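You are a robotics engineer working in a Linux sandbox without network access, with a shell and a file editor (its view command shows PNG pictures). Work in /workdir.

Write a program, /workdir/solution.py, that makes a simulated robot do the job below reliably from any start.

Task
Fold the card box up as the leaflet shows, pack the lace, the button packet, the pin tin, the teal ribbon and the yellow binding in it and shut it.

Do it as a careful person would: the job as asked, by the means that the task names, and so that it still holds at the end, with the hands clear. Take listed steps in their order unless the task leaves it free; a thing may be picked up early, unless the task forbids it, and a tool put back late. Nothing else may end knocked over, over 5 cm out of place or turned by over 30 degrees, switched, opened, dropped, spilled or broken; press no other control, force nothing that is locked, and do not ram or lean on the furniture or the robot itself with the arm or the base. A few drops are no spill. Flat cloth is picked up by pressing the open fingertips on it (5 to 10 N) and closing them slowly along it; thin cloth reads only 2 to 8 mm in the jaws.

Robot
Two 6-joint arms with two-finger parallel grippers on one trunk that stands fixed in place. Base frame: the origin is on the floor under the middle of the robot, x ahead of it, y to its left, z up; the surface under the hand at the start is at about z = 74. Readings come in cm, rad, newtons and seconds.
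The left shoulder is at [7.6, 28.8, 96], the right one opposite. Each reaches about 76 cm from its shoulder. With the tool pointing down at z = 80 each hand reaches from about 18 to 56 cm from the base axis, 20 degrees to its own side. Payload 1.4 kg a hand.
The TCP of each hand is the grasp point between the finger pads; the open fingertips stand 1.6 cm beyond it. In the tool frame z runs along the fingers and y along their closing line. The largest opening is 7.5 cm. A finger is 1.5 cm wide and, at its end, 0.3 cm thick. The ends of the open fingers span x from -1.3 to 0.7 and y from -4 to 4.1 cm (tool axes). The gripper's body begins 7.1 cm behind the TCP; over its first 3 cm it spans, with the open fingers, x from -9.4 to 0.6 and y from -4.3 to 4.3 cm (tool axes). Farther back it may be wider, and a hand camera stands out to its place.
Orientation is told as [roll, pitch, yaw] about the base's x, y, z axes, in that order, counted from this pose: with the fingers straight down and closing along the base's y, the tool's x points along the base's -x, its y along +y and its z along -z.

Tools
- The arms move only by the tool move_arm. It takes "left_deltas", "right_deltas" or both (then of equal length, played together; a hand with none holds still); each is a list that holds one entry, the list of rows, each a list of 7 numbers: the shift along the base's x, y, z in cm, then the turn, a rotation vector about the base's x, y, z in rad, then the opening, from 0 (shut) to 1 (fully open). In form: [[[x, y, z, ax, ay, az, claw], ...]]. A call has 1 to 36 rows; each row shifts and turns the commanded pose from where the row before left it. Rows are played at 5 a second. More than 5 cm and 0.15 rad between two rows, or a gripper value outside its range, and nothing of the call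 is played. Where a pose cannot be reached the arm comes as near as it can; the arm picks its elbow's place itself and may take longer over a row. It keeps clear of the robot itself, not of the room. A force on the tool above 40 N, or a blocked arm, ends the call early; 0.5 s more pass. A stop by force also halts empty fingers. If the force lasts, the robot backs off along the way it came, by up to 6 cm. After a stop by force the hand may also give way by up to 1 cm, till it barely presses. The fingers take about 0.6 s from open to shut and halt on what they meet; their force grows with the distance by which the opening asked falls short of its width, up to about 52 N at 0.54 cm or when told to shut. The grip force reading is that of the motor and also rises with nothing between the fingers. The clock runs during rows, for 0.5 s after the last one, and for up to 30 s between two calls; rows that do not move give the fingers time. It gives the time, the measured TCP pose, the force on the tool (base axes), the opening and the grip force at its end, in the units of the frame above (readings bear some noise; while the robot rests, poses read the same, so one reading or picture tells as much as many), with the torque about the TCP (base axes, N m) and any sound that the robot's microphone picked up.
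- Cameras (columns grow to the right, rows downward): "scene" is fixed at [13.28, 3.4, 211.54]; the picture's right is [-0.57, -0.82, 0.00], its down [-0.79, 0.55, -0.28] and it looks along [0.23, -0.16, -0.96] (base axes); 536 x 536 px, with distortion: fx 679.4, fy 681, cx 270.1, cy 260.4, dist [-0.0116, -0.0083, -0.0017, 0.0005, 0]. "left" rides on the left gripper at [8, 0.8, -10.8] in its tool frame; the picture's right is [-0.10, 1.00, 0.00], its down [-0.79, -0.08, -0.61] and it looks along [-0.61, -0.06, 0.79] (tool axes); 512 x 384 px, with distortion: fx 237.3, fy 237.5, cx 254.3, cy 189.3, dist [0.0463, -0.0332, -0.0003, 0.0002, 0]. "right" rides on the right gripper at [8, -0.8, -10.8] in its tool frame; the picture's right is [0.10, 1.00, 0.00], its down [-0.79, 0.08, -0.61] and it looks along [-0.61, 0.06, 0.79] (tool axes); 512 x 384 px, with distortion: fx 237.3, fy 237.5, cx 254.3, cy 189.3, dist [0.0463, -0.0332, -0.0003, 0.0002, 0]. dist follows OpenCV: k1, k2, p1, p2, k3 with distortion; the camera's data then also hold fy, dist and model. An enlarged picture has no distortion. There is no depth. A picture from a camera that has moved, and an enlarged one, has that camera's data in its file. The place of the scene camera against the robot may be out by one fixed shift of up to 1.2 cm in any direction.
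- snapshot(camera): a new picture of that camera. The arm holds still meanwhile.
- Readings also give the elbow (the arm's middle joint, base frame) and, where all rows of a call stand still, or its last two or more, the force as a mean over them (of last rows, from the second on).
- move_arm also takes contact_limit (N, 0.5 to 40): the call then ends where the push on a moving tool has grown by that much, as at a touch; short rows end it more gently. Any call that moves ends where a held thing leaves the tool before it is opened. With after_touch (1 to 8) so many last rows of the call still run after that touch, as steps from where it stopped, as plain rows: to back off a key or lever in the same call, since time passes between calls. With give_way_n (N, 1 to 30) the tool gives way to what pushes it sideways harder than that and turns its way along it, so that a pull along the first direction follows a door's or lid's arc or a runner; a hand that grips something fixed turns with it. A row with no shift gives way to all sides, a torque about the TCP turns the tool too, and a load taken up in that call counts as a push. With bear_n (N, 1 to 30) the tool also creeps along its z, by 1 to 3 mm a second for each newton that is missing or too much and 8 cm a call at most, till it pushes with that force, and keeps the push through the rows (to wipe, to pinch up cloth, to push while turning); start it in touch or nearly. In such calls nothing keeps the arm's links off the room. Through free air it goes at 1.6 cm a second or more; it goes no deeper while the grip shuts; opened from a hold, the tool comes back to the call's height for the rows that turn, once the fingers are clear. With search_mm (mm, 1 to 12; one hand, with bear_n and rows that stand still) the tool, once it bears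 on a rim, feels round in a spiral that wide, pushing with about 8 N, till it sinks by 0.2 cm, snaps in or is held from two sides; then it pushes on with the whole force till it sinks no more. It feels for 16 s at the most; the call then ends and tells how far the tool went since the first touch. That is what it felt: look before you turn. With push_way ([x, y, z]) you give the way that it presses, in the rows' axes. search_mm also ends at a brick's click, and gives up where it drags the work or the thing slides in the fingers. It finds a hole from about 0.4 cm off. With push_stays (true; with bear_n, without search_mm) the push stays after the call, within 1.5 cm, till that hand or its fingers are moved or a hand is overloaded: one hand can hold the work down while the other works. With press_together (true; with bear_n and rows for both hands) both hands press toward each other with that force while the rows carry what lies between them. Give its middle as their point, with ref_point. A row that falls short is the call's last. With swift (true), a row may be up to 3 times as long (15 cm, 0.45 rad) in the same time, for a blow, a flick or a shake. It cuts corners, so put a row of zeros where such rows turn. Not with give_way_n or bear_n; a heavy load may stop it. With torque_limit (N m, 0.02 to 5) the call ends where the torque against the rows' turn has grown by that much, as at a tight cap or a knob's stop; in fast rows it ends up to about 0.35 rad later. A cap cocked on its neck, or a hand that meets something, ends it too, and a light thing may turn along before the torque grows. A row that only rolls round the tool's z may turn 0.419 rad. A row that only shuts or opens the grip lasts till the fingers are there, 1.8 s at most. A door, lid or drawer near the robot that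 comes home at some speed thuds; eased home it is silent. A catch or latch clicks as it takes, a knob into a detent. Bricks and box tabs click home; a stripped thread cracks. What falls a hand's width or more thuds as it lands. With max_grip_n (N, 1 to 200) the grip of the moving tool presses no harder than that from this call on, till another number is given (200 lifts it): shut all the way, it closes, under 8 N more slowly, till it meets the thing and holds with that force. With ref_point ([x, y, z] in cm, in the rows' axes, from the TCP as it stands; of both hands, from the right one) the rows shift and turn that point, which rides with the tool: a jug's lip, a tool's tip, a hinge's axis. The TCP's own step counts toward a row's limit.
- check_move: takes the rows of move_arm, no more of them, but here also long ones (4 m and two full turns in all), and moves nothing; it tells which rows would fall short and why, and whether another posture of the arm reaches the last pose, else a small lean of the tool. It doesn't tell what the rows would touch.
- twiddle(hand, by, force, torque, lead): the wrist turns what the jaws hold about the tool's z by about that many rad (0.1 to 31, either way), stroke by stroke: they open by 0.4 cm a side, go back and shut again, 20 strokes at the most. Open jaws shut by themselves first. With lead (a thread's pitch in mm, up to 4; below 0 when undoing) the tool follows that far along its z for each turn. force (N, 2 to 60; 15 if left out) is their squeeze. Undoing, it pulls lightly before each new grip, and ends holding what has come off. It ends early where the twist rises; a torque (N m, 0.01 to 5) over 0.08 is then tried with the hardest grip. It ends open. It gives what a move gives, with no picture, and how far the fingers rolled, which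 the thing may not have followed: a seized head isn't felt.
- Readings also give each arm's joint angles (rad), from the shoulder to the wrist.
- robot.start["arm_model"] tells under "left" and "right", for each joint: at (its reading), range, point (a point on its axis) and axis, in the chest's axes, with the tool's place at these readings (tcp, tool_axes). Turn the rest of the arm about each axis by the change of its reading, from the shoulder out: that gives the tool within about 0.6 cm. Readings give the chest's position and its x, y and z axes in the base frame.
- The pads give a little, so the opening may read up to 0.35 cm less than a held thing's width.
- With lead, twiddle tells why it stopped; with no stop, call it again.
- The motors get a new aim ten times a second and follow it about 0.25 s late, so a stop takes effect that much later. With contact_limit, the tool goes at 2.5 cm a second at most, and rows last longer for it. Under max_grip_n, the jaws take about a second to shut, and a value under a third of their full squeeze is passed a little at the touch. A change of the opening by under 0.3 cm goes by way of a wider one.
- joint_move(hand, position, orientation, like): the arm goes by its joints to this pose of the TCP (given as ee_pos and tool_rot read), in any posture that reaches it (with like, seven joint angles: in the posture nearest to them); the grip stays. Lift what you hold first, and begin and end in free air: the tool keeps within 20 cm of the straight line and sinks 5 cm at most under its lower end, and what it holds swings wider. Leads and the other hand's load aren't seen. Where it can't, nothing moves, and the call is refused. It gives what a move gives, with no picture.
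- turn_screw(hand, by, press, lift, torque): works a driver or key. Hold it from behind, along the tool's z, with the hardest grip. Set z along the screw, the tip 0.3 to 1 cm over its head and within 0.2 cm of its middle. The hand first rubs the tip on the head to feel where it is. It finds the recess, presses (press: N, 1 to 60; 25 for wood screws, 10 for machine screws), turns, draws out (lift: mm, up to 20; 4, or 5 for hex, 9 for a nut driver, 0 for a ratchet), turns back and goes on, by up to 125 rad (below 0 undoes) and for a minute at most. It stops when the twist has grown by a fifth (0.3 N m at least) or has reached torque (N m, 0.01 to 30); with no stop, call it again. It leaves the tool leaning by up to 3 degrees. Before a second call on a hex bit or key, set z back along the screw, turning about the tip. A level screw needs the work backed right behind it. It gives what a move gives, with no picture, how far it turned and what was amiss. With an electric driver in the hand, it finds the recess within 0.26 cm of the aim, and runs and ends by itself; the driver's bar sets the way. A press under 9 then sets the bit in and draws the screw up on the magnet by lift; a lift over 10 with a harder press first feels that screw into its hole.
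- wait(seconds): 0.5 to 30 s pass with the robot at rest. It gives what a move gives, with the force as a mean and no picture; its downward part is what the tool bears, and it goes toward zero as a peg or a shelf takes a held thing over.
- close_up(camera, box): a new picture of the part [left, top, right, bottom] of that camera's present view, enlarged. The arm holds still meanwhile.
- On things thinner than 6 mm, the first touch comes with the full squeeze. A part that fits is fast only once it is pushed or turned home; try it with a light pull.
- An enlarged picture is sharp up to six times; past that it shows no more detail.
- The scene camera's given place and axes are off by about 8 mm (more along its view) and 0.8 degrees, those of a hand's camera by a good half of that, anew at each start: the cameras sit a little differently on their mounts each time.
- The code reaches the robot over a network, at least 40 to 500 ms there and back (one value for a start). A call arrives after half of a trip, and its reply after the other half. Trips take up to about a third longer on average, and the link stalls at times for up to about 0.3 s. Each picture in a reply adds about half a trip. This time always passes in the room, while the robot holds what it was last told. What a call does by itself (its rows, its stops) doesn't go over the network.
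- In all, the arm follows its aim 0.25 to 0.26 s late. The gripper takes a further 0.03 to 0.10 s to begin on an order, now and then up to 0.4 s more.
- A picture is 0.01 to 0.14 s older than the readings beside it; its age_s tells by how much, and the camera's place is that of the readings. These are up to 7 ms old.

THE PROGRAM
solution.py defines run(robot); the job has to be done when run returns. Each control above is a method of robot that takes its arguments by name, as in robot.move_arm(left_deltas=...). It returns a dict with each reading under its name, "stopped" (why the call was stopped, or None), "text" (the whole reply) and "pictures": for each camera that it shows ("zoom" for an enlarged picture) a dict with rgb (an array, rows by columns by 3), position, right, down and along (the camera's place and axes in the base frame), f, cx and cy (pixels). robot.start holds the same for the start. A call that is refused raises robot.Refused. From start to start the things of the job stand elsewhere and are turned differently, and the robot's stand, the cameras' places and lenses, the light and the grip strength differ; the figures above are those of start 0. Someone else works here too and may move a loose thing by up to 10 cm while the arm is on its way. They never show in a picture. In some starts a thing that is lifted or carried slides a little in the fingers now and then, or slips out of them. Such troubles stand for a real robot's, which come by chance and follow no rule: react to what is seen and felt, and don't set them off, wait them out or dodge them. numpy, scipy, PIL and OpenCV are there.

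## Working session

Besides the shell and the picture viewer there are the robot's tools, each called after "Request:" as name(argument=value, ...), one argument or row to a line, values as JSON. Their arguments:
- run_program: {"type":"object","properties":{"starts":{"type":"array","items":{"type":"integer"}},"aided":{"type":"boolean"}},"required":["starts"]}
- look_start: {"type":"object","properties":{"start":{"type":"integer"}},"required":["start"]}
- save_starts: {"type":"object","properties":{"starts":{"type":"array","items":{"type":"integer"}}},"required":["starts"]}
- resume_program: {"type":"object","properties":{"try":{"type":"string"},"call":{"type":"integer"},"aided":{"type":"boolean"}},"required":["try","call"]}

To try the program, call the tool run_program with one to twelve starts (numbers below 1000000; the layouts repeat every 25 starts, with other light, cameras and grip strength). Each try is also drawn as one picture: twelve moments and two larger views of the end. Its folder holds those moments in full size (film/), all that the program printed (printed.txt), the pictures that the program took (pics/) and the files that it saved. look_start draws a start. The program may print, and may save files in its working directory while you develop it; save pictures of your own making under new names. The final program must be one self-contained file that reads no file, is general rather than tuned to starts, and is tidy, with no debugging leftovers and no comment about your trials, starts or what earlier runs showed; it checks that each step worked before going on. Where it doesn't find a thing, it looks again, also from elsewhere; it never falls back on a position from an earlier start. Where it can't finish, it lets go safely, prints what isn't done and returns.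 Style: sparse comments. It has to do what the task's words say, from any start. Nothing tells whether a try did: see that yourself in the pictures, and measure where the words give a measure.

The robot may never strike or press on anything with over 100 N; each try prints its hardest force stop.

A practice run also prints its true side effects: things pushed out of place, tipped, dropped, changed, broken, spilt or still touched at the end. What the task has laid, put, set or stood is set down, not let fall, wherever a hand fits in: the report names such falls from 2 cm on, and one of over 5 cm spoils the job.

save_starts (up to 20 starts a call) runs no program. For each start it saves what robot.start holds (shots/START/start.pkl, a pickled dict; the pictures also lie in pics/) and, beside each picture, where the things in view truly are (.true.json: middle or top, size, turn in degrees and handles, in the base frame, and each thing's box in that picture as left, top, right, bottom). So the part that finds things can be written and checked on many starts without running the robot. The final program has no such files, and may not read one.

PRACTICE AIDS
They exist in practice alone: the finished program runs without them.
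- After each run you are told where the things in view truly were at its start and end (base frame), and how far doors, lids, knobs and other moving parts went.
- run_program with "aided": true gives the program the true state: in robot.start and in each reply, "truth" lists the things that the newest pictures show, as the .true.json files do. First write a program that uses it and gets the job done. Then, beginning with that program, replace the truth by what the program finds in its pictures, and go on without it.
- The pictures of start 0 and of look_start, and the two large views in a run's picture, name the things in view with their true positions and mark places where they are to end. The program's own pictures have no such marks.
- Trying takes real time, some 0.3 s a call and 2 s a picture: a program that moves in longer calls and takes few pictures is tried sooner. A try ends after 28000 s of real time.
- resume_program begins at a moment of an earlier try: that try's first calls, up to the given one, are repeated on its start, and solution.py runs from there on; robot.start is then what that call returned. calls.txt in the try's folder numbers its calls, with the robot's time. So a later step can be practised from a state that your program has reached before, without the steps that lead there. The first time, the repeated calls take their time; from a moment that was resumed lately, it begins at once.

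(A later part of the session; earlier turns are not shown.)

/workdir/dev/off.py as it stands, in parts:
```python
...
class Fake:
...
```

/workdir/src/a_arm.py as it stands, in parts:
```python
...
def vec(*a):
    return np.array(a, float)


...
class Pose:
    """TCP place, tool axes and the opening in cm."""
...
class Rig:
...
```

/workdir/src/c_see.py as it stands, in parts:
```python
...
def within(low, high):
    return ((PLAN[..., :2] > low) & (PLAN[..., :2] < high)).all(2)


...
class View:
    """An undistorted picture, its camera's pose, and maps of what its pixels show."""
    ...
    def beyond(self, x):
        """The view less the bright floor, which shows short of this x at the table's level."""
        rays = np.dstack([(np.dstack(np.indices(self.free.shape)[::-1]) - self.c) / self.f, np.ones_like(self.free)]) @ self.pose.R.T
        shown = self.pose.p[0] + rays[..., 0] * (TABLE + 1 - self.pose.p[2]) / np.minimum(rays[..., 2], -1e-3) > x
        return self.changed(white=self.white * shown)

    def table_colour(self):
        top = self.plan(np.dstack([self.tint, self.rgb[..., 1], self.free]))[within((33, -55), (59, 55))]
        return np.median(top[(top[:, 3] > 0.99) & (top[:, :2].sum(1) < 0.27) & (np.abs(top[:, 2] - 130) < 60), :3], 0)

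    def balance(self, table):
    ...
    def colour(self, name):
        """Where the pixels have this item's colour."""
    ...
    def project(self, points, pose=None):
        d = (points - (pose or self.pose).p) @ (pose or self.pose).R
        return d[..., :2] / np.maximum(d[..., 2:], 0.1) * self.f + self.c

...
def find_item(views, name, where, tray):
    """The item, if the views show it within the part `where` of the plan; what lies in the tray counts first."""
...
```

View /tmp/m117.png

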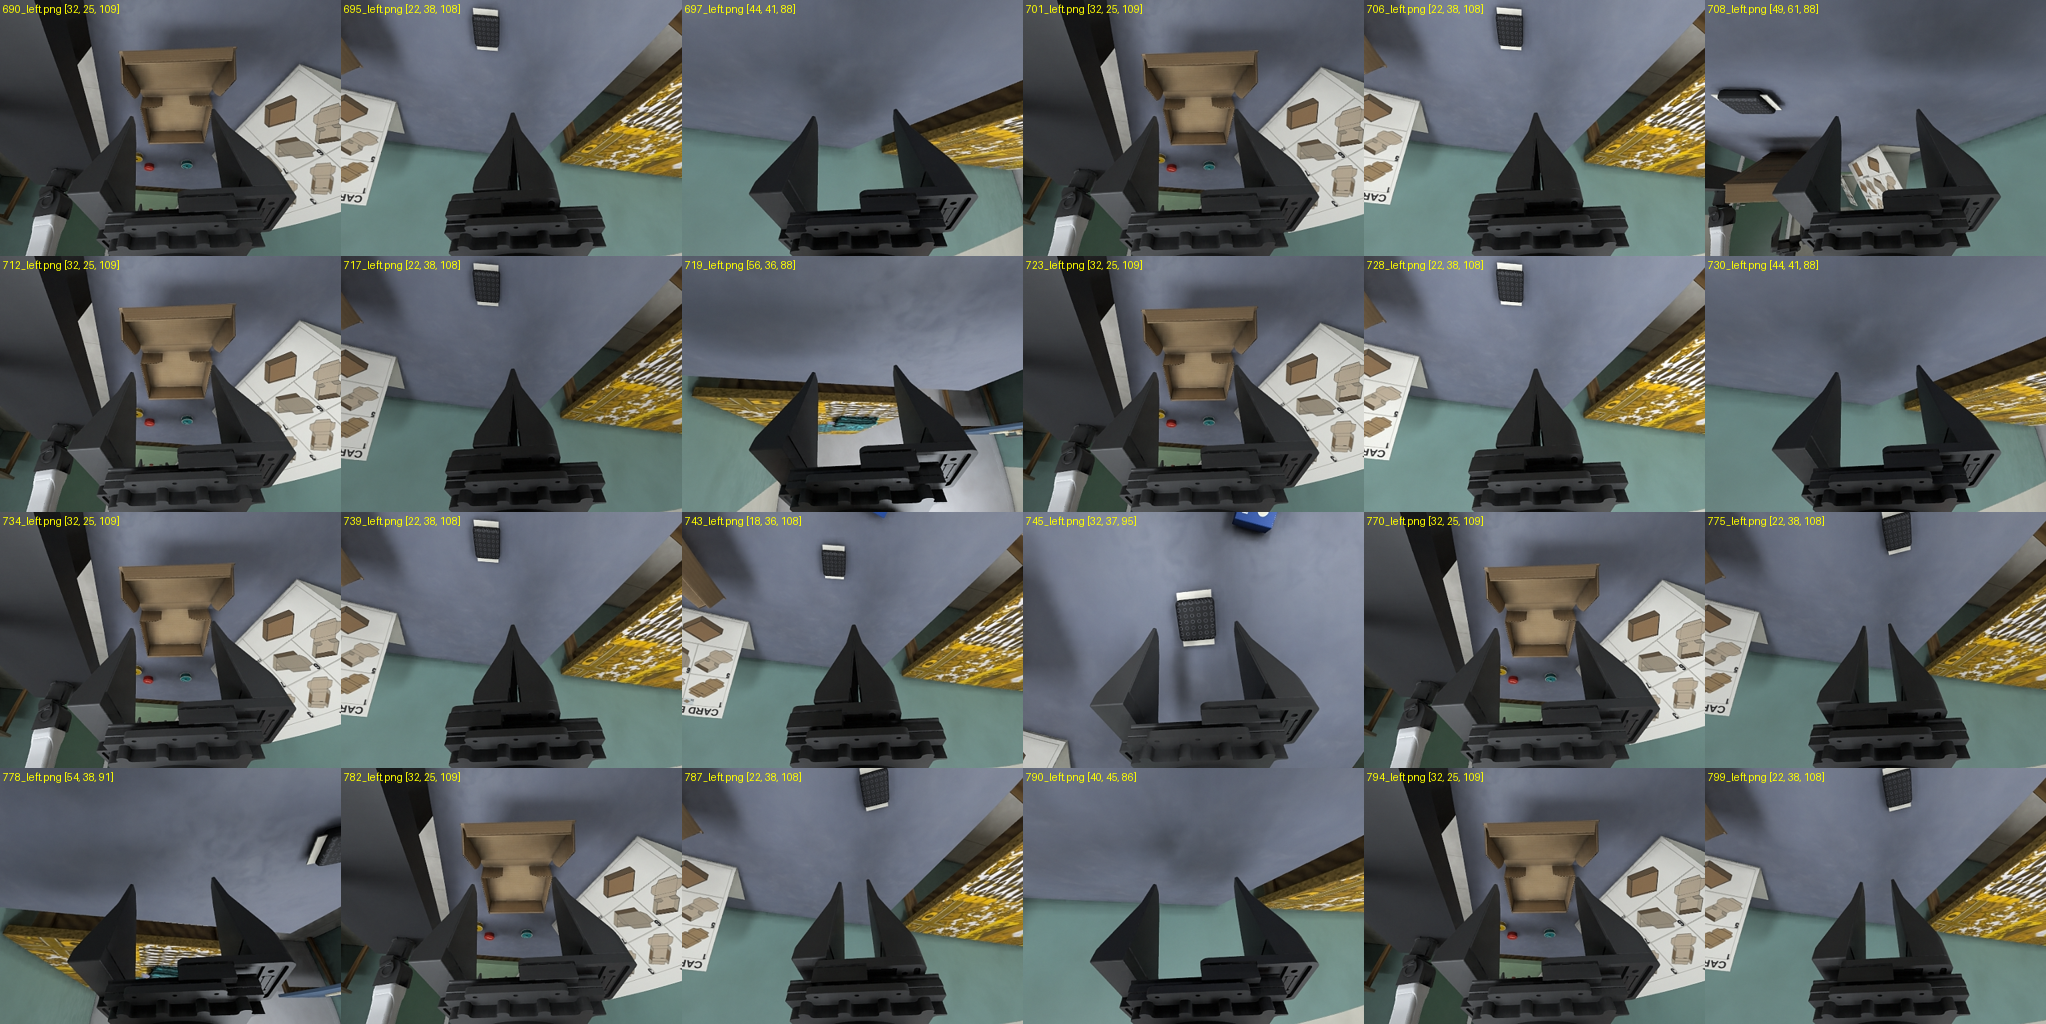

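```bash
cd /workdir; cat > /tmp/t117.py <<'E'
import sys; sys.path.insert(0,'dev')
from off import *
d='runs/116_start117/pics/'
rig=Rig(Fake(17))
class R: arms=[]
def load(n,colour=None,left=True):
    j=json.load(open(d+n+'.json')); rgb=cv2.imread(d+n+'.png')[...,::-1].copy()
    p,Rm=vec(*j['position']),Rotation.from_matrix(np.c_[j['right'],j['down'],j['along']]).as_matrix()
    v=View(dict(j,rgb=rgb),Pose(p,Rm),R)
    return v
first=sorted(glob.glob(d+'*_left.png'))[:3]; print(first, json.load(open(d+'695_left.json')))
v=load('695_left')
# mask of the hand
dark=np.zeros_like(v.free); cv2.fillConvexPoly(dark,np.array([[255,160],[150,300],[150,384],[400,384],[400,300],[270,160]]),1); v.free*=1-dark
c=load(os.path.basename(first[0])[:-4]).table_colour(); print(c, v.table_colour())
v.balance(c)
col=v.colour('lace')
out=np.hstack([v.rgb,np.dstack([col*255,v.white*255,v.table*120])]).clip(0,255).astype('u1')[...,::-1]
cv2.imwrite('/tmp/o.png',out)
table=within((19, -63), (82, 63)); tray=np.zeros_like(table)
it=find_item([v.beyond(19)],'lace',table,tray); print(it and (it.p,it.yaw))
E
python3 /tmp/t117.py; cat runs/116_start117/pics/694_scene.json
```

```text
['runs/116_start117/pics/000_left.png', 'runs/116_start117/pics/002_left.png', 'runs/116_start117/pics/008_left.png'] {'position': [21.88, 37.62, 107.88], 'right': [-0.2535, 0.9674, 0.0048], 'down': [0.5559, 0.1416, 0.8191], 'along': [0.7917, 0.2103, -0.5737], 'f': 237.3, 'cx': 254.3, 'cy': 189.3, 'fy': 237.5, 'dist': [0.0463, -0.0332, -0.0003, 0.0002, 0], 'model': 'radial', 'age_s': 0.138}
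[ -0.06  -0.12 108.34] [ -0.06  -0.13 115.36]
(array([37.5, 37.2, 74. ]), 14.0)
{"position": [13.11, 2.57, 181.47], "right": [-0.6414, -0.7672, 0.0], "down": [-0.7427, 0.6209, -0.2508], "along": [0.1924, -0.1609, -0.968], "f": 541.0, "cx": 270.1, "cy": 260.4, "fy": 542.3, "dist": [-0.0116, -0.0083, -0.0017, 0.0005, 0], "model": "radial", "age_s": 0.133}
```

View /tmp/o.png

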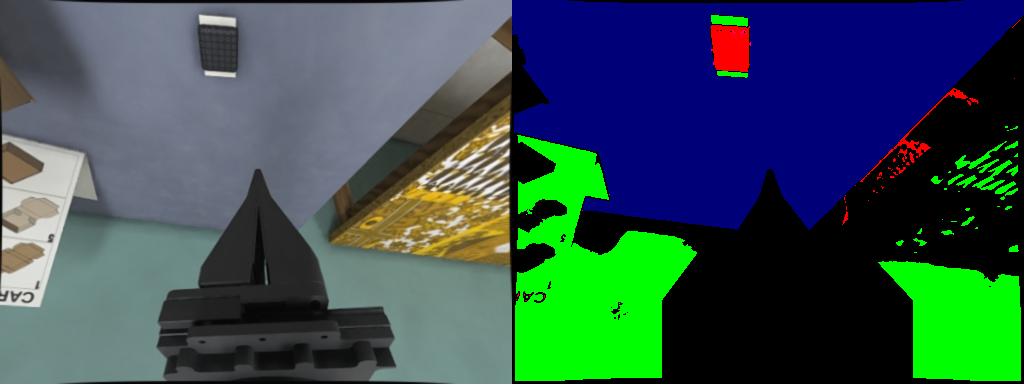

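View /workdir/runs/116_start117/pics/694_scene.png

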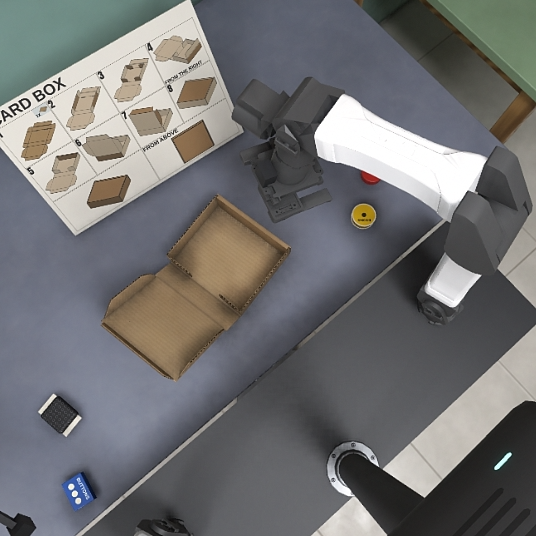

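```bash
cd /workdir; cat >> /tmp/t117.py <<'E'
outs=[]
for n,cam in (('691_right','right'),('692_scene','scene')):
    v=load(n); c=load(os.path.basename(sorted(glob.glob(d+'*_%s.png'%cam))[0])[:-4]).table_colour(); v.balance(c)
    img=v.rgb.copy()
    for p in ((54,44,75),(53,55,75),(63,44,75),(37.5,37.2,75)):
        cv2.circle(img,tuple(int(a) for a in v.project(vec(*p))),4,(255,0,255),1)
    o=np.hstack([img,np.dstack([v.colour('lace')*255,v.white*255,v.table*120])]).clip(0,255).astype('u1')[...,::-1]
    outs.append(np.pad(o,((0,0),(0,1072-o.shape[1]),(0,0))))
cv2.imwrite('/tmp/o.png',np.vstack(outs))
E
python3 /tmp/t117.py
```

```text
['runs/116_start117/pics/000_left.png', 'runs/116_start117/pics/002_left.png', 'runs/116_start117/pics/008_left.png'] {'position': [21.88, 37.62, 107.88], 'right': [-0.2535, 0.9674, 0.0048], 'down': [0.5559, 0.1416, 0.8191], 'along': [0.7917, 0.2103, -0.5737], 'f': 237.3, 'cx': 254.3, 'cy': 189.3, 'fy': 237.5, 'dist': [0.0463, -0.0332, -0.0003, 0.0002, 0], 'model': 'radial', 'age_s': 0.138}
[ -0.06  -0.12 108.34] [ -0.06  -0.13 115.36]
(array([37.5, 37.2, 74. ]), 14.0)
```

View /tmp/o.png

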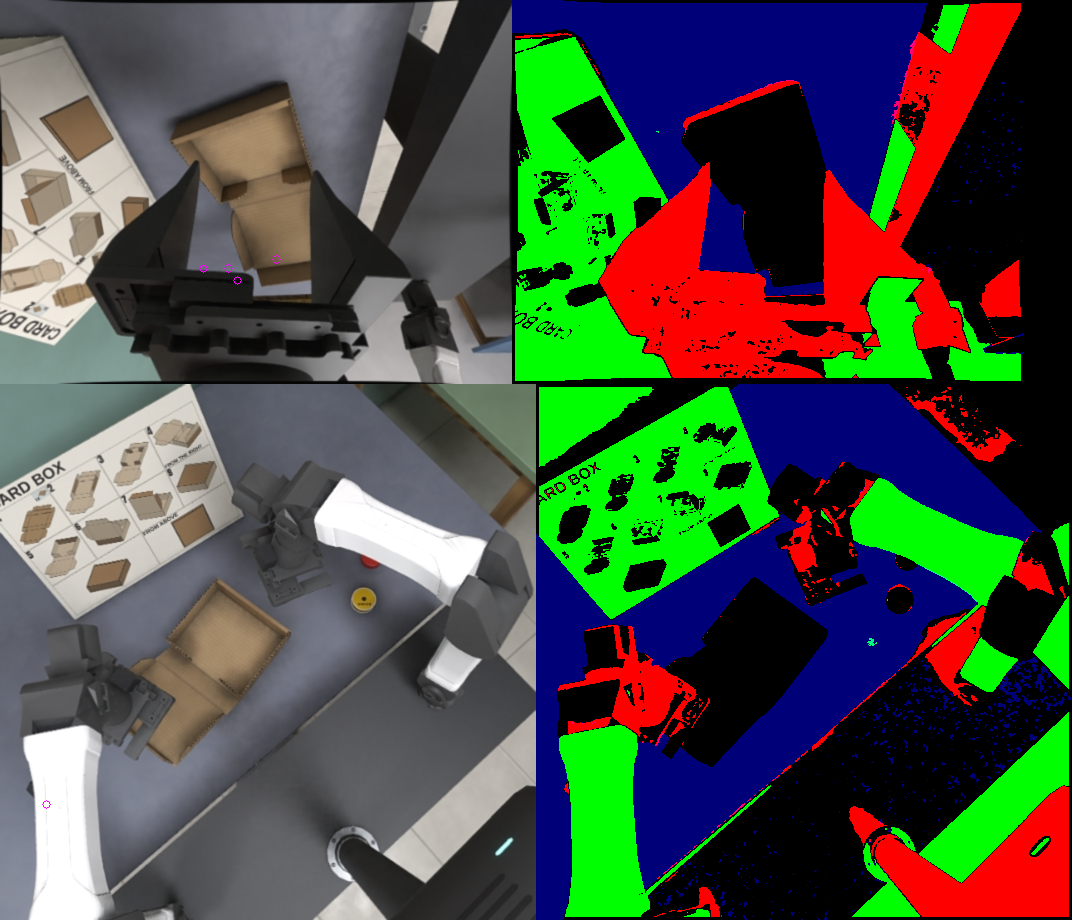

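```bash
cd /workdir; cat src/d_fold.py; cat runs/116_start106/printed.txt; grep -n "close_up" runs/116_start106/calls.txt | tr '\n' ' '
```

```text
SIDES = ('near wall', 'far wall')
HOLD_FORCE = 24.0
LIFT_GAP, LIFT_ROLL = 3.5, -12.0


class Crease:
    """A crease that lies on the table, seen along it: x runs inward from it, z up. The edge to be lifted lies
    `reach` outside it, or, where that is negative, on the other side."""

    def __init__(self, box, name, along, camera, lean, reach, lead=15):
        point, out, _ = box.crease(name)
        self.out, self.reach = out * np.sign(reach), abs(reach)
        self.axis = np.cross(self.out, Z)
        self.point, self.camera, self.lean, self.lead = point + along * self.axis, camera, lean, lead

    def at(self, x, z):
        return self.point - x * self.out + z * Z

    def axes(self, roll):
        """Fingers closing across the crease; a positive roll lifts the outer one."""
        side = bearing(self.camera * self.axis) - self.camera * np.clip(self.lean / 2, -6, 6)
        return turn(self.axis, roll) @ attitude(side, side, self.lean)

    def tip(self, outer, w):
        R = self.axes(0)
        return lowest(R, outer * np.sign(R[:, 1] @ self.out) * w / 2)

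    def pose(self, outer, x, z, roll, w):
        return Pose.placing(self.tip(outer, w), self.at(x, z), self.axes(roll), w)

    def force(self, a, push, moment):
        """A push along the panel at the angle a, and what it takes to give this moment."""
        return (moment / self.reach * (Z * cos(a) - self.out * sin(a))) - push * (self.out * cos(a) + Z * sin(a))

    def on_edge(self, a, push=0.0, moment=0.0, under=0.0):
        """The outer pad pressed on the edge of the panel at the angle a: pose, fingertip and force."""
        pose = self.pose(1, -self.reach * cos(a), self.reach * sin(a) - 0.15 - under, LIFT_ROLL + 0.7 * max(0, a - 8), OPEN)
        return pose, self.tip(1, OPEN), self.force(a, push, moment)

    def arc(self, a, under=0.0):
        """The outer finger behind the panel at the angle a."""
        r = self.reach - np.interp(a, [25, 45, 75, 110, 140], [0, 0.4, 1.3, 1.4, 0.9])
        r -= max(0, self.reach - 5) * np.interp(a, [0, 60], [0, 0.22])
        x, z = -r * cos(a) - 0.15 * sin(a), max(-0.15 - under, r * sin(a) - np.interp(a, [25, 45, 75], [0.7 + under, 0.7, 0]))
        drop = np.interp(a, [22, 45, 62, 90], [0, 0.7, 0.6, 0]) * (self.reach < 5)
        w = np.interp(a, [20, 60], [OPEN, LIFT_GAP])
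        moment = np.interp(a, [0, 12, 30, 60, 135], [0, 19, 18, 19, 22]) * self.reach / (self.reach - 0.5)
        push = np.interp(a, [25, 35, 45, 60, 80], [38, 32, 24, 13, 0] if self.reach < 5 else [38, 27, 16, 0, 0]) / self.reach
        return (self.pose(1, x + 0.25 * drop, z - drop, np.interp(a, [50, 110, 140, 170], [-self.lead, 0, 0, -10]), w), self.tip(1, w),
                self.force(a, push, moment))

    def pressed(self, a, force):
        pose, tip, _ = self.arc(a)
        return pose, tip, force * (Z * cos(a + 10) - self.out * sin(a + 10))


class Hands:
    """Ways of holding and moving the box, as it was last seen."""

    def __init__(self, place):
        self.place, self.rig, self.box = place, place.rig, place.box

    def pins(self, spots, force=HOLD_FORCE, worth=lambda spot: 0, states=()):
        """Ways for an arm to pin the card down with its shut fingers, clear of the box in these states too: merit and step."""
        def ways(arm):
            for spot in [p for p in spots if p[0] > self.place.edge + 2]:
                home = bearing(arm.foot - spot)
                for camera, (toward, lean) in itertools.product((-70, -35, 0, 35, 70), [(0, 0), *itertools.product((-90, -45, 0, 45), (14, 28))]):
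                    R = attitude(home + arm.sign * camera, home - arm.sign * toward, lean)
                    step = Pose.placing(lowest(R), spot, R), lowest(R), -force * Z
                    if arm.ease(step) > 1 and (room := min(box.clearance(hand_points(step[0])) for box in (self.box, *states))) > 1.3:
                        centres, radii = (a[12:] for a in arm.bulk(step[0]))
                        room = min(room, *(box.clearance(centres, radii=radii) for box in (self.box, *states[-1:])))
                        if room > 0.3:
                            yield worth(spot) + min(room, 3) - lean / 15 - abs(camera) / 100, step
        return ways

    def grips(self, wall, places):
        """Ways for an arm to take a standing wall between its fingers: merit and step."""
        def ways(arm):
            for v, camera, lean in itertools.product(places, (-1, 1), (-24, -12, 0, 12, 24)):
                c = Crease(self.box, wall, 0, camera, lean, 4.8)
                c.point = c.point + self.box.R @ (0, v, 0)
                pose = c.pose(0, 0, 2.4, 0, np.clip(3.4 + 9.6 * cos(self.box.angle[wall]), 3.6, OPEN))
                if arm.slack(pose) > 1 and self.box.clearance(hand_points(pose), [wall]) > 0.7:
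                    yield -abs(lean) / 25, (pose, 0 * Z, 0 * Z)
        return ways

    def pair(self, works, helps, line=None):
        """The best of the works (merit, arm, key steps, plan), with one of the ways for the other hand to help."""
        best, holds, rated, retries = None, {}, [], self.place.retries
        random = np.random.default_rng(retries)
        for merit, arm, steps, plan in works:
            slack = min(map(arm.ease, steps))
            if slack > 0.2:
                rated.append((merit + min(4, slack) / 2 - 4 * max(0, 1 - slack) + 0.4 * retries * random.normal(), arm, steps, plan))
        for merit, arm, steps, plan in sorted(rated, key=lambda w: -w[0])[:30]:
            holder = self.rig.other(arm)
            if holder not in holds:
                holds[holder] = [(m + min(holder.slack(step[0]), 4) / 2 + 0.2 * retries * random.normal(), step[0], holder.sweep([step]))
                                 for m, step in helps(holder)]
            swept = arm.sweep(steps)
            for m, pose, bulk in holds[holder]:
                total = merit + m - (0 if line is None else ((pose.p - steps[0][0].p) @ line) ** 2 / 6)
                if (best is None or total > best[0]) and (room := gap(swept, bulk)) > 0.5:
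                    total -= max(0, 4 + retries - room) + 2 * max(0, 3 + retries / 2 - room)
                    if best is None or total > best[0]:
                        best = total, arm, plan, pose, room
        if best is None:
            raise Trouble('the hands cannot both reach the box')
        log('pair', best[1].name, [x for x in best[2] if not isinstance(x, Arm)] if isinstance(best[2], tuple) and len(best[2]) > 2 else '', 'hold', self.box.local(best[3].p), best[3].R[:, 2], 'room %.1f merit %.1f' % (best[4], best[0]))
        return best[1:4]

    def take(self, arm, grip):
        self.rig.travel(arm, grip.shifted(4 * Z), TABLE + 7)
        trace(arm, 1.6 * Z, 'over')
        self.rig.go(arm, self.rig.descend(arm, grip, [3.7]), step=2)
        trace(arm, 1.6 * Z, 'down')
        self.rig.settle(arm, grip, 1)
        self.rig.squeeze(arm, 15)
        trace(arm, 0 * Z, 'took')
        arm.holding = True

    def release(self, arm):
        self.rig.send(arm, [arm.order(arm.pose.opened(4))], snap=True, hold=1)
        self.rig.let_up(arm, 5)

    def pin(self, arm, pose, force=HOLD_FORCE, brace=0.0):
        point = lowest(pose.R)
        self.rig.travel(arm, pose.shifted(2 * Z), max(TABLE + 8, self.rig.safe * (arm is self.rig.left)), 0)
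        pose = self.rig.touch(arm, pose, point)
        self.rig.send(arm, [arm.pushing(pose, point, -force * Z + k * brace) for k in (0, 1)], step=0.8, swing=0.05)
        trace(arm, point, 'pin')
        arm.holding = True

    def plan_fold(self, name, reach, lead, places, pins, keys):
        works, again = [], name == 'near wall' and self.box.angle[name] > 28  # a wall that sprang back is taken by each arm in turn
        for arm, along, camera, lean in itertools.product(self.rig.arms, places, (-1, 1), (-20, -10, 10, 20, 30)):
            c = Crease(self.box, name, along, camera, lean, reach, lead)
            merit = -abs(lean - 8) / 12 - 1.2 * again * arm.sign * (-1) ** self.place.retries
            works.append((merit, arm, keys(c), (along, camera, lean, reach, lead)))
        return self.pair(works, pins, c.axis)

    def slide(self, goal):
        """Presses a fingertip of each hand on the flat blank and slides it to where the goal lies."""
        rig, box = self.rig, self.box
        shift, swing = goal.origin - box.origin, goal.yaw - box.yaw
        shift, swing = shift * min(1.3, 1 + 2.5 / norm(shift)), swing + np.clip(0.6 * swing, -7, 7)  # the fingers slip a little
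        way = [Box(box.origin + t * shift, box.yaw + t * swing) for t in np.linspace(0, 1, int(max(norm(shift) / 2, abs(swing) / 5)) + 2)]
        paths = {}
        for arm, v in ((rig.left, 21), (rig.right, -6)):
            ways = []
            for u, lean in itertools.product((-6, -3, 0, 3, 6), (0, 12, 24)):
                home = bearing(arm.foot - box.at(u, v))
                R = attitude(home, home, lean)
                poses = [Pose.placing(lowest(R), b.at(u, v, THICK), turn(Z, b.yaw - box.yaw) @ R) for b in way]
                inside = min(poses[0].p[0], poses[-1].p[0]) - self.place.edge
                ease = min(arm.ease((pose, lowest(R), 4 * unit(shift) - 6 * Z)) for pose in (poses[0], poses[-1]))
                ways.append((min(4, inside - 2, ease, 4 * box.clearance(hand_points(poses[0])) - 2) - lean / 20 - abs(u) / 10, poses))
            paths[arm] = max(ways, key=lambda w: w[0])[1]
        for arm, poses in paths.items():
            rig.travel(arm, poses[0].shifted(2 * Z), rig.safe)
            arm.holding = True
            level = rig.touch(arm, poses[0], lowest(poses[0].R)).p - poses[0].p
            paths[arm] = [pose.shifted(level) for pose in poses]
        pull = {arm: 3.5 * (poses[-1].p - poses[0].p) / max(2, norm(poses[-1].p - poses[0].p)) for arm, poses in paths.items()}
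        rig.play({arm: [arm.pushing(poses[0], lowest(poses[0].R), -6 * Z)] +
                  [arm.pushing(pose, lowest(pose.R), pull[arm] - 6 * Z) for pose in poses] for arm, poses in paths.items()}, step=1.0, swing=0.06)
        for arm, poses in paths.items():
            log('slid', arm.pose.p - poses[-1].p)
        rig.play({arm: [arm.pushing(arm.pose, lowest(arm.pose.R), -4 * Z), arm.order(arm.pose.shifted(0.5 * Z)), arm.order(arm.pose.shifted(4 * Z))]
                  for arm in paths}, step=1.0, swing=0.06)
        rig.left.holding = rig.right.holding = False

    def drag(self, goal):
        """Takes the box by a side wall and draws it to where the goal lies; False if no wall can be taken."""
        box, options = self.box, []
        way = [Box(box.origin + t * (goal.origin - box.origin), box.yaw + t * (goal.yaw - box.yaw)) for t in np.linspace(0, 1, 6)]
        for arm, wall in itertools.product(self.rig.arms, [wall for wall in SIDES if box.angle[wall] > 55]):
            for merit, (grip, _, _) in self.grips(wall, (-2, 0, 2))(arm):
                poses = [Pose(b.at(*box.local(grip.p)), b.R @ box.R.T @ grip.R) for b in way]
                room = min([1.0] + [item.distance(hand_points(grip)) for item in self.place.items.values()])
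                options.append((merit + min(3, *map(arm.slack, poses)) + 3 * room + arm.sign, arm, grip, poses))
        if options:
            _, arm, grip, poses = max(options, key=lambda o: o[0])
            self.take(arm, grip)
            self.rig.go(arm, *poses, step=1.5, swing=0.08)
            self.rig.settle(arm, poses[-1], 1)
            self.release(arm)
        return bool(options)

    def set_up(self, arm, pose, hold, force=HOLD_FORCE, brace=0.0):
        """Brings the working hand over its place and pins the card with the other."""
        self.rig.travel(arm, pose.shifted(6 * Z), self.rig.safe)
        self.pin(self.rig.other(arm), hold, force, brace)

    def loosen(self, name, spots, walls, to=32, places=(-5, 0, 5)):
        """Pins a flat panel and tips the rest up by a standing wall, so that the panel's edge stays off the table."""
        rig, box = self.rig, self.box
        hinge, out, _ = box.crease(name)
        hinge, out = vec(*hinge[:2], TABLE), heading(bearing(out))

        def tipped(pose, a):
            S = turn(np.cross(Z, out), a)
            return Pose.placing(Z, hinge + S @ (pose.at(Z) - hinge), pose.R), Z, S @ Z * 2.5 * (a > 0)
        works = [(merit, arm, [tipped(grip, a) for a in (0, to / 2, to)], grip) for arm, wall in itertools.product(rig.arms, walls)
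                 for merit, (grip, _, _) in self.grips(wall, places)(arm) if (hinge - grip.p) @ out > 11]
        arm, grip, hold = self.pair(works, self.pins([box.at(u, v, THICK) for u, v in spots], 20))
        self.set_up(arm, grip, hold, 20)
        self.take(arm, grip)
        grip = arm.pose
        rig.send(arm, [arm.pushing(*tipped(grip, a)) for a in np.linspace(0, to, 6)], step=2, swing=0.08)
        trace(arm, 0 * Z, 'tipped')
        rig.go(arm, *[tipped(grip, a)[0] for a in np.linspace(to, 1, 5)], step=2, swing=0.08)
        self.release(arm)
        rig.let_up(rig.other(arm), 7)


class Tray(Hands):
    """Folds up the side walls, their ears and the double front wall."""

    def find_level(self, arm, c, pose, tip, height):
        """Brings the finger down on the table beside the panel, and sets the crease's height by it."""
        start = pose.shifted(1.3 * c.out)
        self.rig.travel(arm, start.shifted(2 * Z), TABLE + height)
        c.point = c.point + Z * (self.rig.touch(arm, start, tip).at(tip)[2] - start.at(tip)[2] + 0.08)
        trace(arm, tip, 'touch')

    def lever(self, arm, c, moment, to, under=0.0, push=8.0):
        """Presses the outer pad on the edge and takes it up till the crease gives; False if the edge slips off."""
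        rig, (edge, tip, _) = self.rig, c.on_edge(0, under=under)
        if under:
            rig.travel(arm, edge.shifted(1.3 * c.out + 3 * Z), TABLE + 3)
            rig.go(arm, edge.shifted(1.3 * c.out), step=1.0)
        else:
            self.find_level(arm, c, edge, tip, 3)
            edge = c.on_edge(0)[0]
        forces = ((0, 0), (push, 0)) if under else ((0, 4), (push, 4), (push + 1, 3), (push + 1, 2), (push, 1.2))
        rig.send(arm, [arm.pushing(edge, tip, -f * c.out - down * Z) for f, down in forces], step=0.8, swing=0.05, hold=1)
        trace(arm, tip, 'slide')
        found = (arm.pose.at(tip) - edge.at(tip)) @ c.out
        held = abs(found) < 2.2
        if held:
            c.point = c.point + found * c.out
        for angles in np.linspace(0, to, 12).reshape(4, 3):
            if held:
                rig.send(arm, [arm.pushing(*c.on_edge(a, push, moment * min(1, a / 15), under)) for a in angles], step=1.0, swing=0.06)
                trace(arm, tip, 'up')
                held = norm(arm.pose.at(tip) - c.on_edge(angles[-1], under=under)[0].at(tip)) < 2.5
        return held

    def bend(self, arm, c, start, to, under=0.0, press=0.0):
        """Gets the outer pad under the panel's edge, pushes it over to the angle, and lets it back gently."""
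        rig, (first, tip, _) = self.rig, c.arc(0, under)
        if under:
            rig.travel(arm, first.shifted(1.3 * c.out + 3 * Z), TABLE + 3)
            rig.go(arm, first.shifted(1.3 * c.out), step=1.0)
        else:
            self.find_level(arm, c, first, tip, 3)
        first = c.arc(0, under)[0]
        if start < 18:
            rig.send(arm, [arm.pushing(first, tip, -f * c.out - (0 if under else 2) * Z) for f in (1, 34 / c.reach)], step=0.8, swing=0.05, hold=1)
            trace(arm, tip, 'slide')
            found = (arm.pose.at(tip) - first.at(tip)) @ c.out + 0.25
            if c.reach < 5 and abs(found) < 1.5:
                c.point = c.point + (max(found, -0.3) if start > 11 else found) * c.out
            rig.send(arm, [arm.pushing(*c.arc(a, under)) for a in (10, 14, 18, 22, 26, 30, 35)], step=1.0, swing=0.06)
        else:
            rig.send(arm, [arm.order(first), arm.order(c.arc(25, under)[0]), arm.pushing(*c.arc(42, under))], step=1.0, swing=0.06)
        trace(arm, tip, 'lifted')
        if not rig.follow(arm, [c.arc(a, under) for a in (42, 50, 60, 72, 87, 103, 120) if a < to - 3] + [c.arc(to)] * 2):
            return rig.let_up(arm, 2)
        if press:
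            off = arm.pose.p - c.arc(to)[0].p
            for f in np.linspace(8, press, 4):
                pose, tip, force = c.pressed(135 + 1.3 * (f - 6), f)
                rig.bear(arm, pose.shifted(off), tip, force)
                trace(arm, tip, 'press')
        rig.go(arm, *[c.arc(a)[0] for a in np.linspace(to - 5, 0.7 * to - 30, 5)], step=1.2)
        rig.let_up(arm, 4)

    def loosen_far_wall(self, under):
        box = self.box
        arm, plan, hold = self.plan_fold('far wall', -23.1, 0, (-4, 0, 4), self.pins([box.at(10.8, v, THICK) for v in (-4, 0, 4)]),
                                         lambda c: [c.on_edge(0, -2), c.on_edge(0, 8), c.on_edge(16, 8, 40), c.on_edge(32, 8, 40)])
        c = Crease(box, 'far wall', *plan)
        self.set_up(arm, c.on_edge(0)[0], hold, brace=4 * c.out)
        held = self.lever(arm, c, 40, 32, under)
        if held:
            self.rig.send(arm, [arm.pushing(*c.on_edge(*step, under)) for step in ((19, 8, 20), (5, 5, 0), (4, -2, 0))], step=1.5, swing=0.08)
        self.rig.let_up(arm, 2)
        self.rig.let_up(self.rig.other(arm), 7)
        return held

    def fold_side(self, name, under, press, to=135):
        box, s = self.box, -1 if name.startswith('near') else 1
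        pivot = max(self.place.edge, box.at(-12, 0)[0]) if s > 0 else box.at(9.15, 0)[0]
        pins = self.pins([box.at(s * u, v, THICK) for u in (-6, -4, -2, 0) for v in (-5, 0, 5)], HOLD_FORCE,
                         lambda spot: min(4.5, abs(spot[0] - pivot)), [box.changed({name: a - box.angle[name]}) for a in (60, 90, 120, 155)])
        arm, plan, hold = self.plan_fold(name, 4.8, 14, (-5, 0, 5), pins, lambda c: [
            (c.arc(0)[0].shifted(1.3 * c.out), Z, 0 * Z), *(c.arc(a) for a in (10, 50, 90, to)), c.pressed(155, press)])
        c = Crease(box, name, *plan)
        self.set_up(arm, c.arc(0)[0], hold, brace=3 * c.out)
        self.bend(arm, c, box.angle[name], to, under, press)

    def ear_pose(self, name, a, arm, skew, lean, stretch, turning):
        """A finger's straight edge, low behind the ear at the angle a, and how far its upper part stands before its end.
        Pushed high up, the ear would lean the wall in and dig into the card below."""
        hinge, out, normal = self.box.crease(name)
        leaning, normal = max(0, normal[2]) * max(0, 13 - a) / 13, heading(bearing(normal))
        if a < 13 and not turning:
            pose, overhang = self.ear_pose(name, 13, arm, skew, lean, stretch, turning)
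            wider = np.interp(a, [-10, 13], [OPEN - pose.w, 0]) * (skew != 0)
            shift = np.sign(skew) * wider / 2 * pose.R[:, 1] - normal * (leaning + 5 * (sin(13) - sin(a)))
            return pose.shifted(shift).opened(pose.w + wider), overhang
        n, home, w = normal * cos(a) - out * sin(a), bearing(arm.foot - hinge), 5.0 * (skew != 0)
        middle = wrap(bearing(normal - out) + skew - home)
        R = attitude(home + np.clip(middle + wrap(bearing(n) - bearing(normal - out)), -108, 108), bearing(-n), lean)
        R = turn(np.cross(Z, heading(home)), stretch * np.interp(abs(a - 25), [12, 45], [0, 1])) @ R
        side = -np.sign(skew)
        pusher = finger_points(1, [0])[:, 1] * side >= 0
        end, rise = R @ (0, side * w / 2, 1.6), np.interp(a, [45, 80], [0, 1.4])
        low, high = (finger_points(w, [0]) @ R.T)[pusher] - end, finger_section(R, 3.4 - rise, w)[pusher] - end
        touching = np.vstack([low, high])
        weights = np.exp(touching @ n / 0.15)
        at = hinge - normal * (leaning + np.interp(a, [60, 135], [0, 1.2])) + 3.8 * (out * cos(a) + normal * sin(a)) - n * THICK / 2
        at -= weights @ touching / weights.sum()
        rise = max(rise, -0.3 - (finger_points(w, [0]) @ R.T - end)[:, 2].min())
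        return Pose(vec(*at[:2], TABLE + 1.2 + rise) - end, R, w), (high @ n).max() - (low @ n).max()

    def ear_works(self, name, arms, angles):
        works, starting = [], angles[0] < 20
        for plan in itertools.product(arms, (0, -75, 75) if starting else (0,), (0, 5, 12), (0, 15), (False, True)[:1 + starting]):
            poses, overhangs = zip(*[self.ear_pose(name, a, *plan) for a in angles])
            merit = -plan[2] / 20 - max(overhangs[1:])
            if starting:
                if max(overhangs[:3]) > 0.1 or min(self.box.clearance(hand_points(pose), [name]) for pose in poses) < 0.35:
                    continue
                merit += 2 * min(1.5, self.box.clearance(hand_points(poses[0]))) - 5 * max(-0.2, *overhangs[1:3])
            works.append((merit, plan[0], [(pose, Z, 0 * Z) for pose in poses], plan))
        return works

    def push_ear(self, name, arm, plan, start, to):
        poses = [self.ear_pose(name, a, *plan)[0] for a in np.linspace(start, to, 10)]
        self.rig.travel(arm, poses[0].shifted(4.5 * Z), TABLE + 6.5)
        if not self.rig.go(arm, *poses, step=1.8):
            return self.rig.let_up(arm, 5)
        self.rig.settle(arm, poses[-1], 1)
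        trace(arm, vec(0, 0, 1.6), 'ear')
        back = [self.ear_pose(name, a, *plan)[0] for a in np.linspace(to, 0.5 * to, 4)]
        self.rig.go(arm, *back, back[-1].shifted(4 * Z), step=2.0)

    def fold_ear(self, name):
        """A back ear is folded further, since the back wall would jam under one that points outward."""
        rig, box = self.rig, self.box
        behind, to = (1, 158) if 'front' in name else (-1, 170)
        start = box.angle[name] - np.interp(box.angle[name], [-20, 0, 20], [17, 24, 20])
        pins = self.pins([box.at(u, behind * v, THICK) for u in (-4, 0, 4) for v in (4, 6)], 15)
        if start < 20:
            arm, plan, hold = self.pair(self.ear_works(name, rig.arms, (start, 13, 35, 70, 100)), pins)
            self.set_up(arm, self.ear_pose(name, start, *plan)[0], hold, 15)
            self.push_ear(name, arm, plan, start, 100)
            rig.let_up(rig.other(arm), 7)
            start = 25
        arm, plan, hold = self.pair(self.ear_works(name, rig.arms, (start, 70, 110, to)), pins)
        self.set_up(arm, self.ear_pose(name, start, *plan)[0], hold, 15)
        self.push_ear(name, arm, plan, start, to)
        rig.let_up(rig.other(arm), 7)

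    def back_pins(self, force=HOLD_FORCE):
        return self.pins([self.box.at(u, v, THICK) for u in (-4, -2, 0, 2, 4) for v in (3, 5, 7)], force)

    def stand_wall(self, name):
        """Pushes a side wall upright from outside; the friction in its crease keeps it there."""
        works = []
        for arm, v, camera, lean in itertools.product(self.rig.arms, (-4.5, -2), (-1, 1), (-24, -12, 0, 12, 24)):
            c = Crease(self.box, name, 0, camera, lean, 4.8)
            c.point = c.point + self.box.R @ (0, v, 0)
            poses = [c.pose(1, x, z, -5, 3.5)
                     for x, z in ((-1.6 - 4.8 * max(0.25, cos(self.box.angle[name])), 3.4), (0.1, 3.4), (-0.9, 3.4), (-1.3, 7))]
            if self.box.clearance(hand_points(poses[0]), [name]) > 0.5:
                works.append((-abs(lean) / 30 - v / 5, arm, [(pose, Z, 0 * Z) for pose in poses], (c, poses)))
        arm, (c, poses), hold = self.pair(works, self.back_pins(15))
        self.set_up(arm, poses[0], hold, 15)
        self.rig.travel(arm, poses[0], TABLE + 6.5)
        self.rig.send(arm, [arm.pushing(poses[1], c.tip(1, 3.5), -3 * c.out)], step=1.0)
        trace(arm, c.tip(1, 3.5), 'stand')
        self.rig.go(arm, *poses[2:], step=2.0)

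    def wall(self, name):
        box = self.box
        under = 1.0 * (min(box.at(-13.95, v)[0] for v in (-5, 5)) < self.place.edge - 0.5)
        s, opposite = (-1, 'far wall') if name == 'near wall' else (1, 'near wall')
        if box.angle[name] < 15 and not (under and s < 0):
            if box.angle[opposite] > 55:
                self.loosen(name, [(10.7 * s, v) for v in (-4, 0, 4)], [opposite])
            elif not self.loosen_far_wall(under):
                return
        self.fold_side(name, under * (s < 0), 24 if box.angle[name] > 28 else 20)

    def raise_front(self, name):
        box = self.box
        if box.angle[name] < 15:
            self.loosen(name, [(u, -10) for u in (-2, 0, 2)], SIDES, 36)
        arm, plan, hold = self.plan_fold(name, 10, 38, (-1.5, 1.5), self.back_pins(), lambda c: [c.arc(a) for a in (0, 30, 60, 95)])
        c = Crease(box, name, *plan)
        self.set_up(arm, c.arc(0)[0], hold, brace=2 * c.out)
        self.bend(arm, c, box.angle[name], 95)

    def roll_front(self, name):
        """Rolls the inner wall over the ears, squeezes both walls together, and presses them home."""
        rig, box, arm = self.rig, self.box, self.rig.right
        c, front = Crease(box, name, 5.0, 1, 0, 10), box.angle[name]

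        def inner(x, z, w, roll, inward=0, down=0):
            return c.pose(-1, x, z, roll, w), c.tip(-1, w), -inward * c.out - down * Z

        def outer(a, w, roll, r=3.9, off=0.15, push=5):
            return c.pose(1, -r * cos(a) - off * sin(a), r * sin(a) - off * cos(a), roll, w), c.tip(1, w), push * (Z * cos(a) - c.out * sin(a))
        if box.angle['inner'] < 60:
            top = 4.8 + 4.3 * cos(max(0, box.angle['inner'] - 5))
            way = [inner(x, min(z, top), w, a)[0]
                   for x, z, w, a in ((-8.6, 5.2, 4, -25), (-5.5, 6.6, 4, -25), (-2.5, 8.4, 4, -18), (-0.4, 9.1, 5, -10))]
            roll = [inner(x, min(z, top), *rest) for x, z, *rest in (
                (1.3, 9.0, 6, -8, 3.8, 2.2), (2.7, 8.0, 6, -8, 2.6, 3.6), (3.3, 7.3, 6, -8, 1.8, 4), (3.5, 6.2, 6, -8, 0.3, 5),
                (3.5, 4.8, 6, -8, -0.5, 6), (3.4, 3.3, 6, -4, -1, 7), (3.2, 2.4, 4.8, -2, -1, 5))]
        else:
            way = [outer(front, OPEN, -35, r, 1.1)[0] for r in (7.5, 3.9)]
            roll = [outer(*step) for step in ((front + 8, OPEN, -35), (front / 2 + 48, 6, -38), (90, 4.8, -40),
                                             (92, 4.2, -40), (92, 3.8, -22), (92, 3.5, 0))]
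            roll += [inner(3.2, 3.0, 3.5, 10, 3, 3), inner(2.9, 2.3, 3.2, 8, 1, 3)]
        roll += [inner(2.6, 1.9, 3.2, 0, -1, 3), inner(1.8, 1.5, 2.2, 0, 0, 1)]
        _, _, hold = self.pair([(0, arm, [(way[0], Z, 0 * Z), *roll[::2]], None)], self.back_pins())
        self.set_up(arm, way[0].shifted(3 * Z), hold)
        rig.travel(arm, way[0], TABLE + 9)
        rig.go(arm, *way)
        if rig.follow(arm, roll, limit=18) and arm.width < 3.8:
            rig.go(arm, c.pose(0, 0.35, 1.6, 0, 0), hold=4, max_grip_n=200)
            trace(arm, 1.6 * Z, 'squeeze')
            if 0.66 < arm.width < 2.2:
                self.press_tabs(arm)
        rig.send(arm, [arm.sent.opened(min(OPEN, arm.width + 1.7))], hold=2, snap=True)
        rig.let_up(arm, 7)

    def free_tabs(self, arm, width):
        """Lifts a little in a hard grip, where the double wall's width shows that the tabs have caught on the floor."""
        for force in (3, 7):
            if arm.width > width:
                self.rig.bear(arm, arm.pose.opened(0), 1.6 * Z, force * Z, hold=2)
                trace(arm, 1.6 * Z, 'eased')
        self.rig.send(arm, [arm.sent], hold=3, max_grip_n=9)

    def press_tabs(self, arm):
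        """With the double wall in its fingers, the hand leans its body on the wall's top till the tabs click."""
        rig, tip, body = self.rig, 1.6 * Z, vec(-9.4, 0, -6.9)
        wanted = rig.clicks + 2 - self.place.tabs
        self.free_tabs(arm, 1.0)
        held = arm.pose
        leaned = [Pose.placing(tip, vec(*held.at(tip)[:2], TABLE + z), turn(self.box.R @ Y, lean) @ held.R)
                  for z, lean in ((0.7, 0), (1.2, 12), (1.2, 20), (1.2, 24))]
        for _ in range(3):
            if rig.clicks < wanted:
                rig.bear(arm, leaned[0], tip, -8 * Z, hold=1)
                trace(arm, tip, 'low')
                rig.go(arm, arm.pose.opened(0), hold=4, max_grip_n=200)
                trace(arm, tip, 'again')
                self.free_tabs(arm, 0.9)
                rig.go(arm, *leaned[1:], step=1, swing=0.06)
                for force in (6, 12, 18, 24, 30, 34):
                    if rig.clicks >= wanted or not rig.bear(arm, leaned[-1], body, -force * Z):
                        break
                    trace(arm, body, 'push %d' % force)
                rig.go(arm, leaned[-1], step=1.5)
        self.place.tabs = 2 + rig.clicks - wanted
Not done: fold up the box, pack the lace, pack the button packet, pack the pin tin, pack the teal ribbon, pack the yellow binding, shut the lid (roll_front front does not succeed)
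6:6 8.4 s close_up 28:28 44.3 s close_up 52:52 83.2 s close_up 76:76 122.5 s close_up 142:142 247.3 s close_up 193:193 350.7 s close_up 224:224 412.8 s close_up 238:238 434.6 s close_up 268:268 490.0 s close_up 299:299 554.7 s close_up 326:326 613.7 s close_up 353:353 665.5 s close_up 368:368 700.0 s close_up 397:397 764.0 s close_up 412:412 800.1 s close_up 441:441 871.1 s close_up 485:485 950.0 s close_up 500:500 986.0 s close_up 515:515 1022.5 s close_up 530:530 1050.2 s close_up 552:552 1088.1 s close_up 567:567 1118.2 s close_up 582:582 1149.3 s close_up 597:597 1178.1 s close_up 612:612 1206.1 s close_up 640:640 1249.1 s close_up 664:664 1295.3 s close_up 689:689 1345.6 s close_up 712:712 1389.8 s close_up 
```

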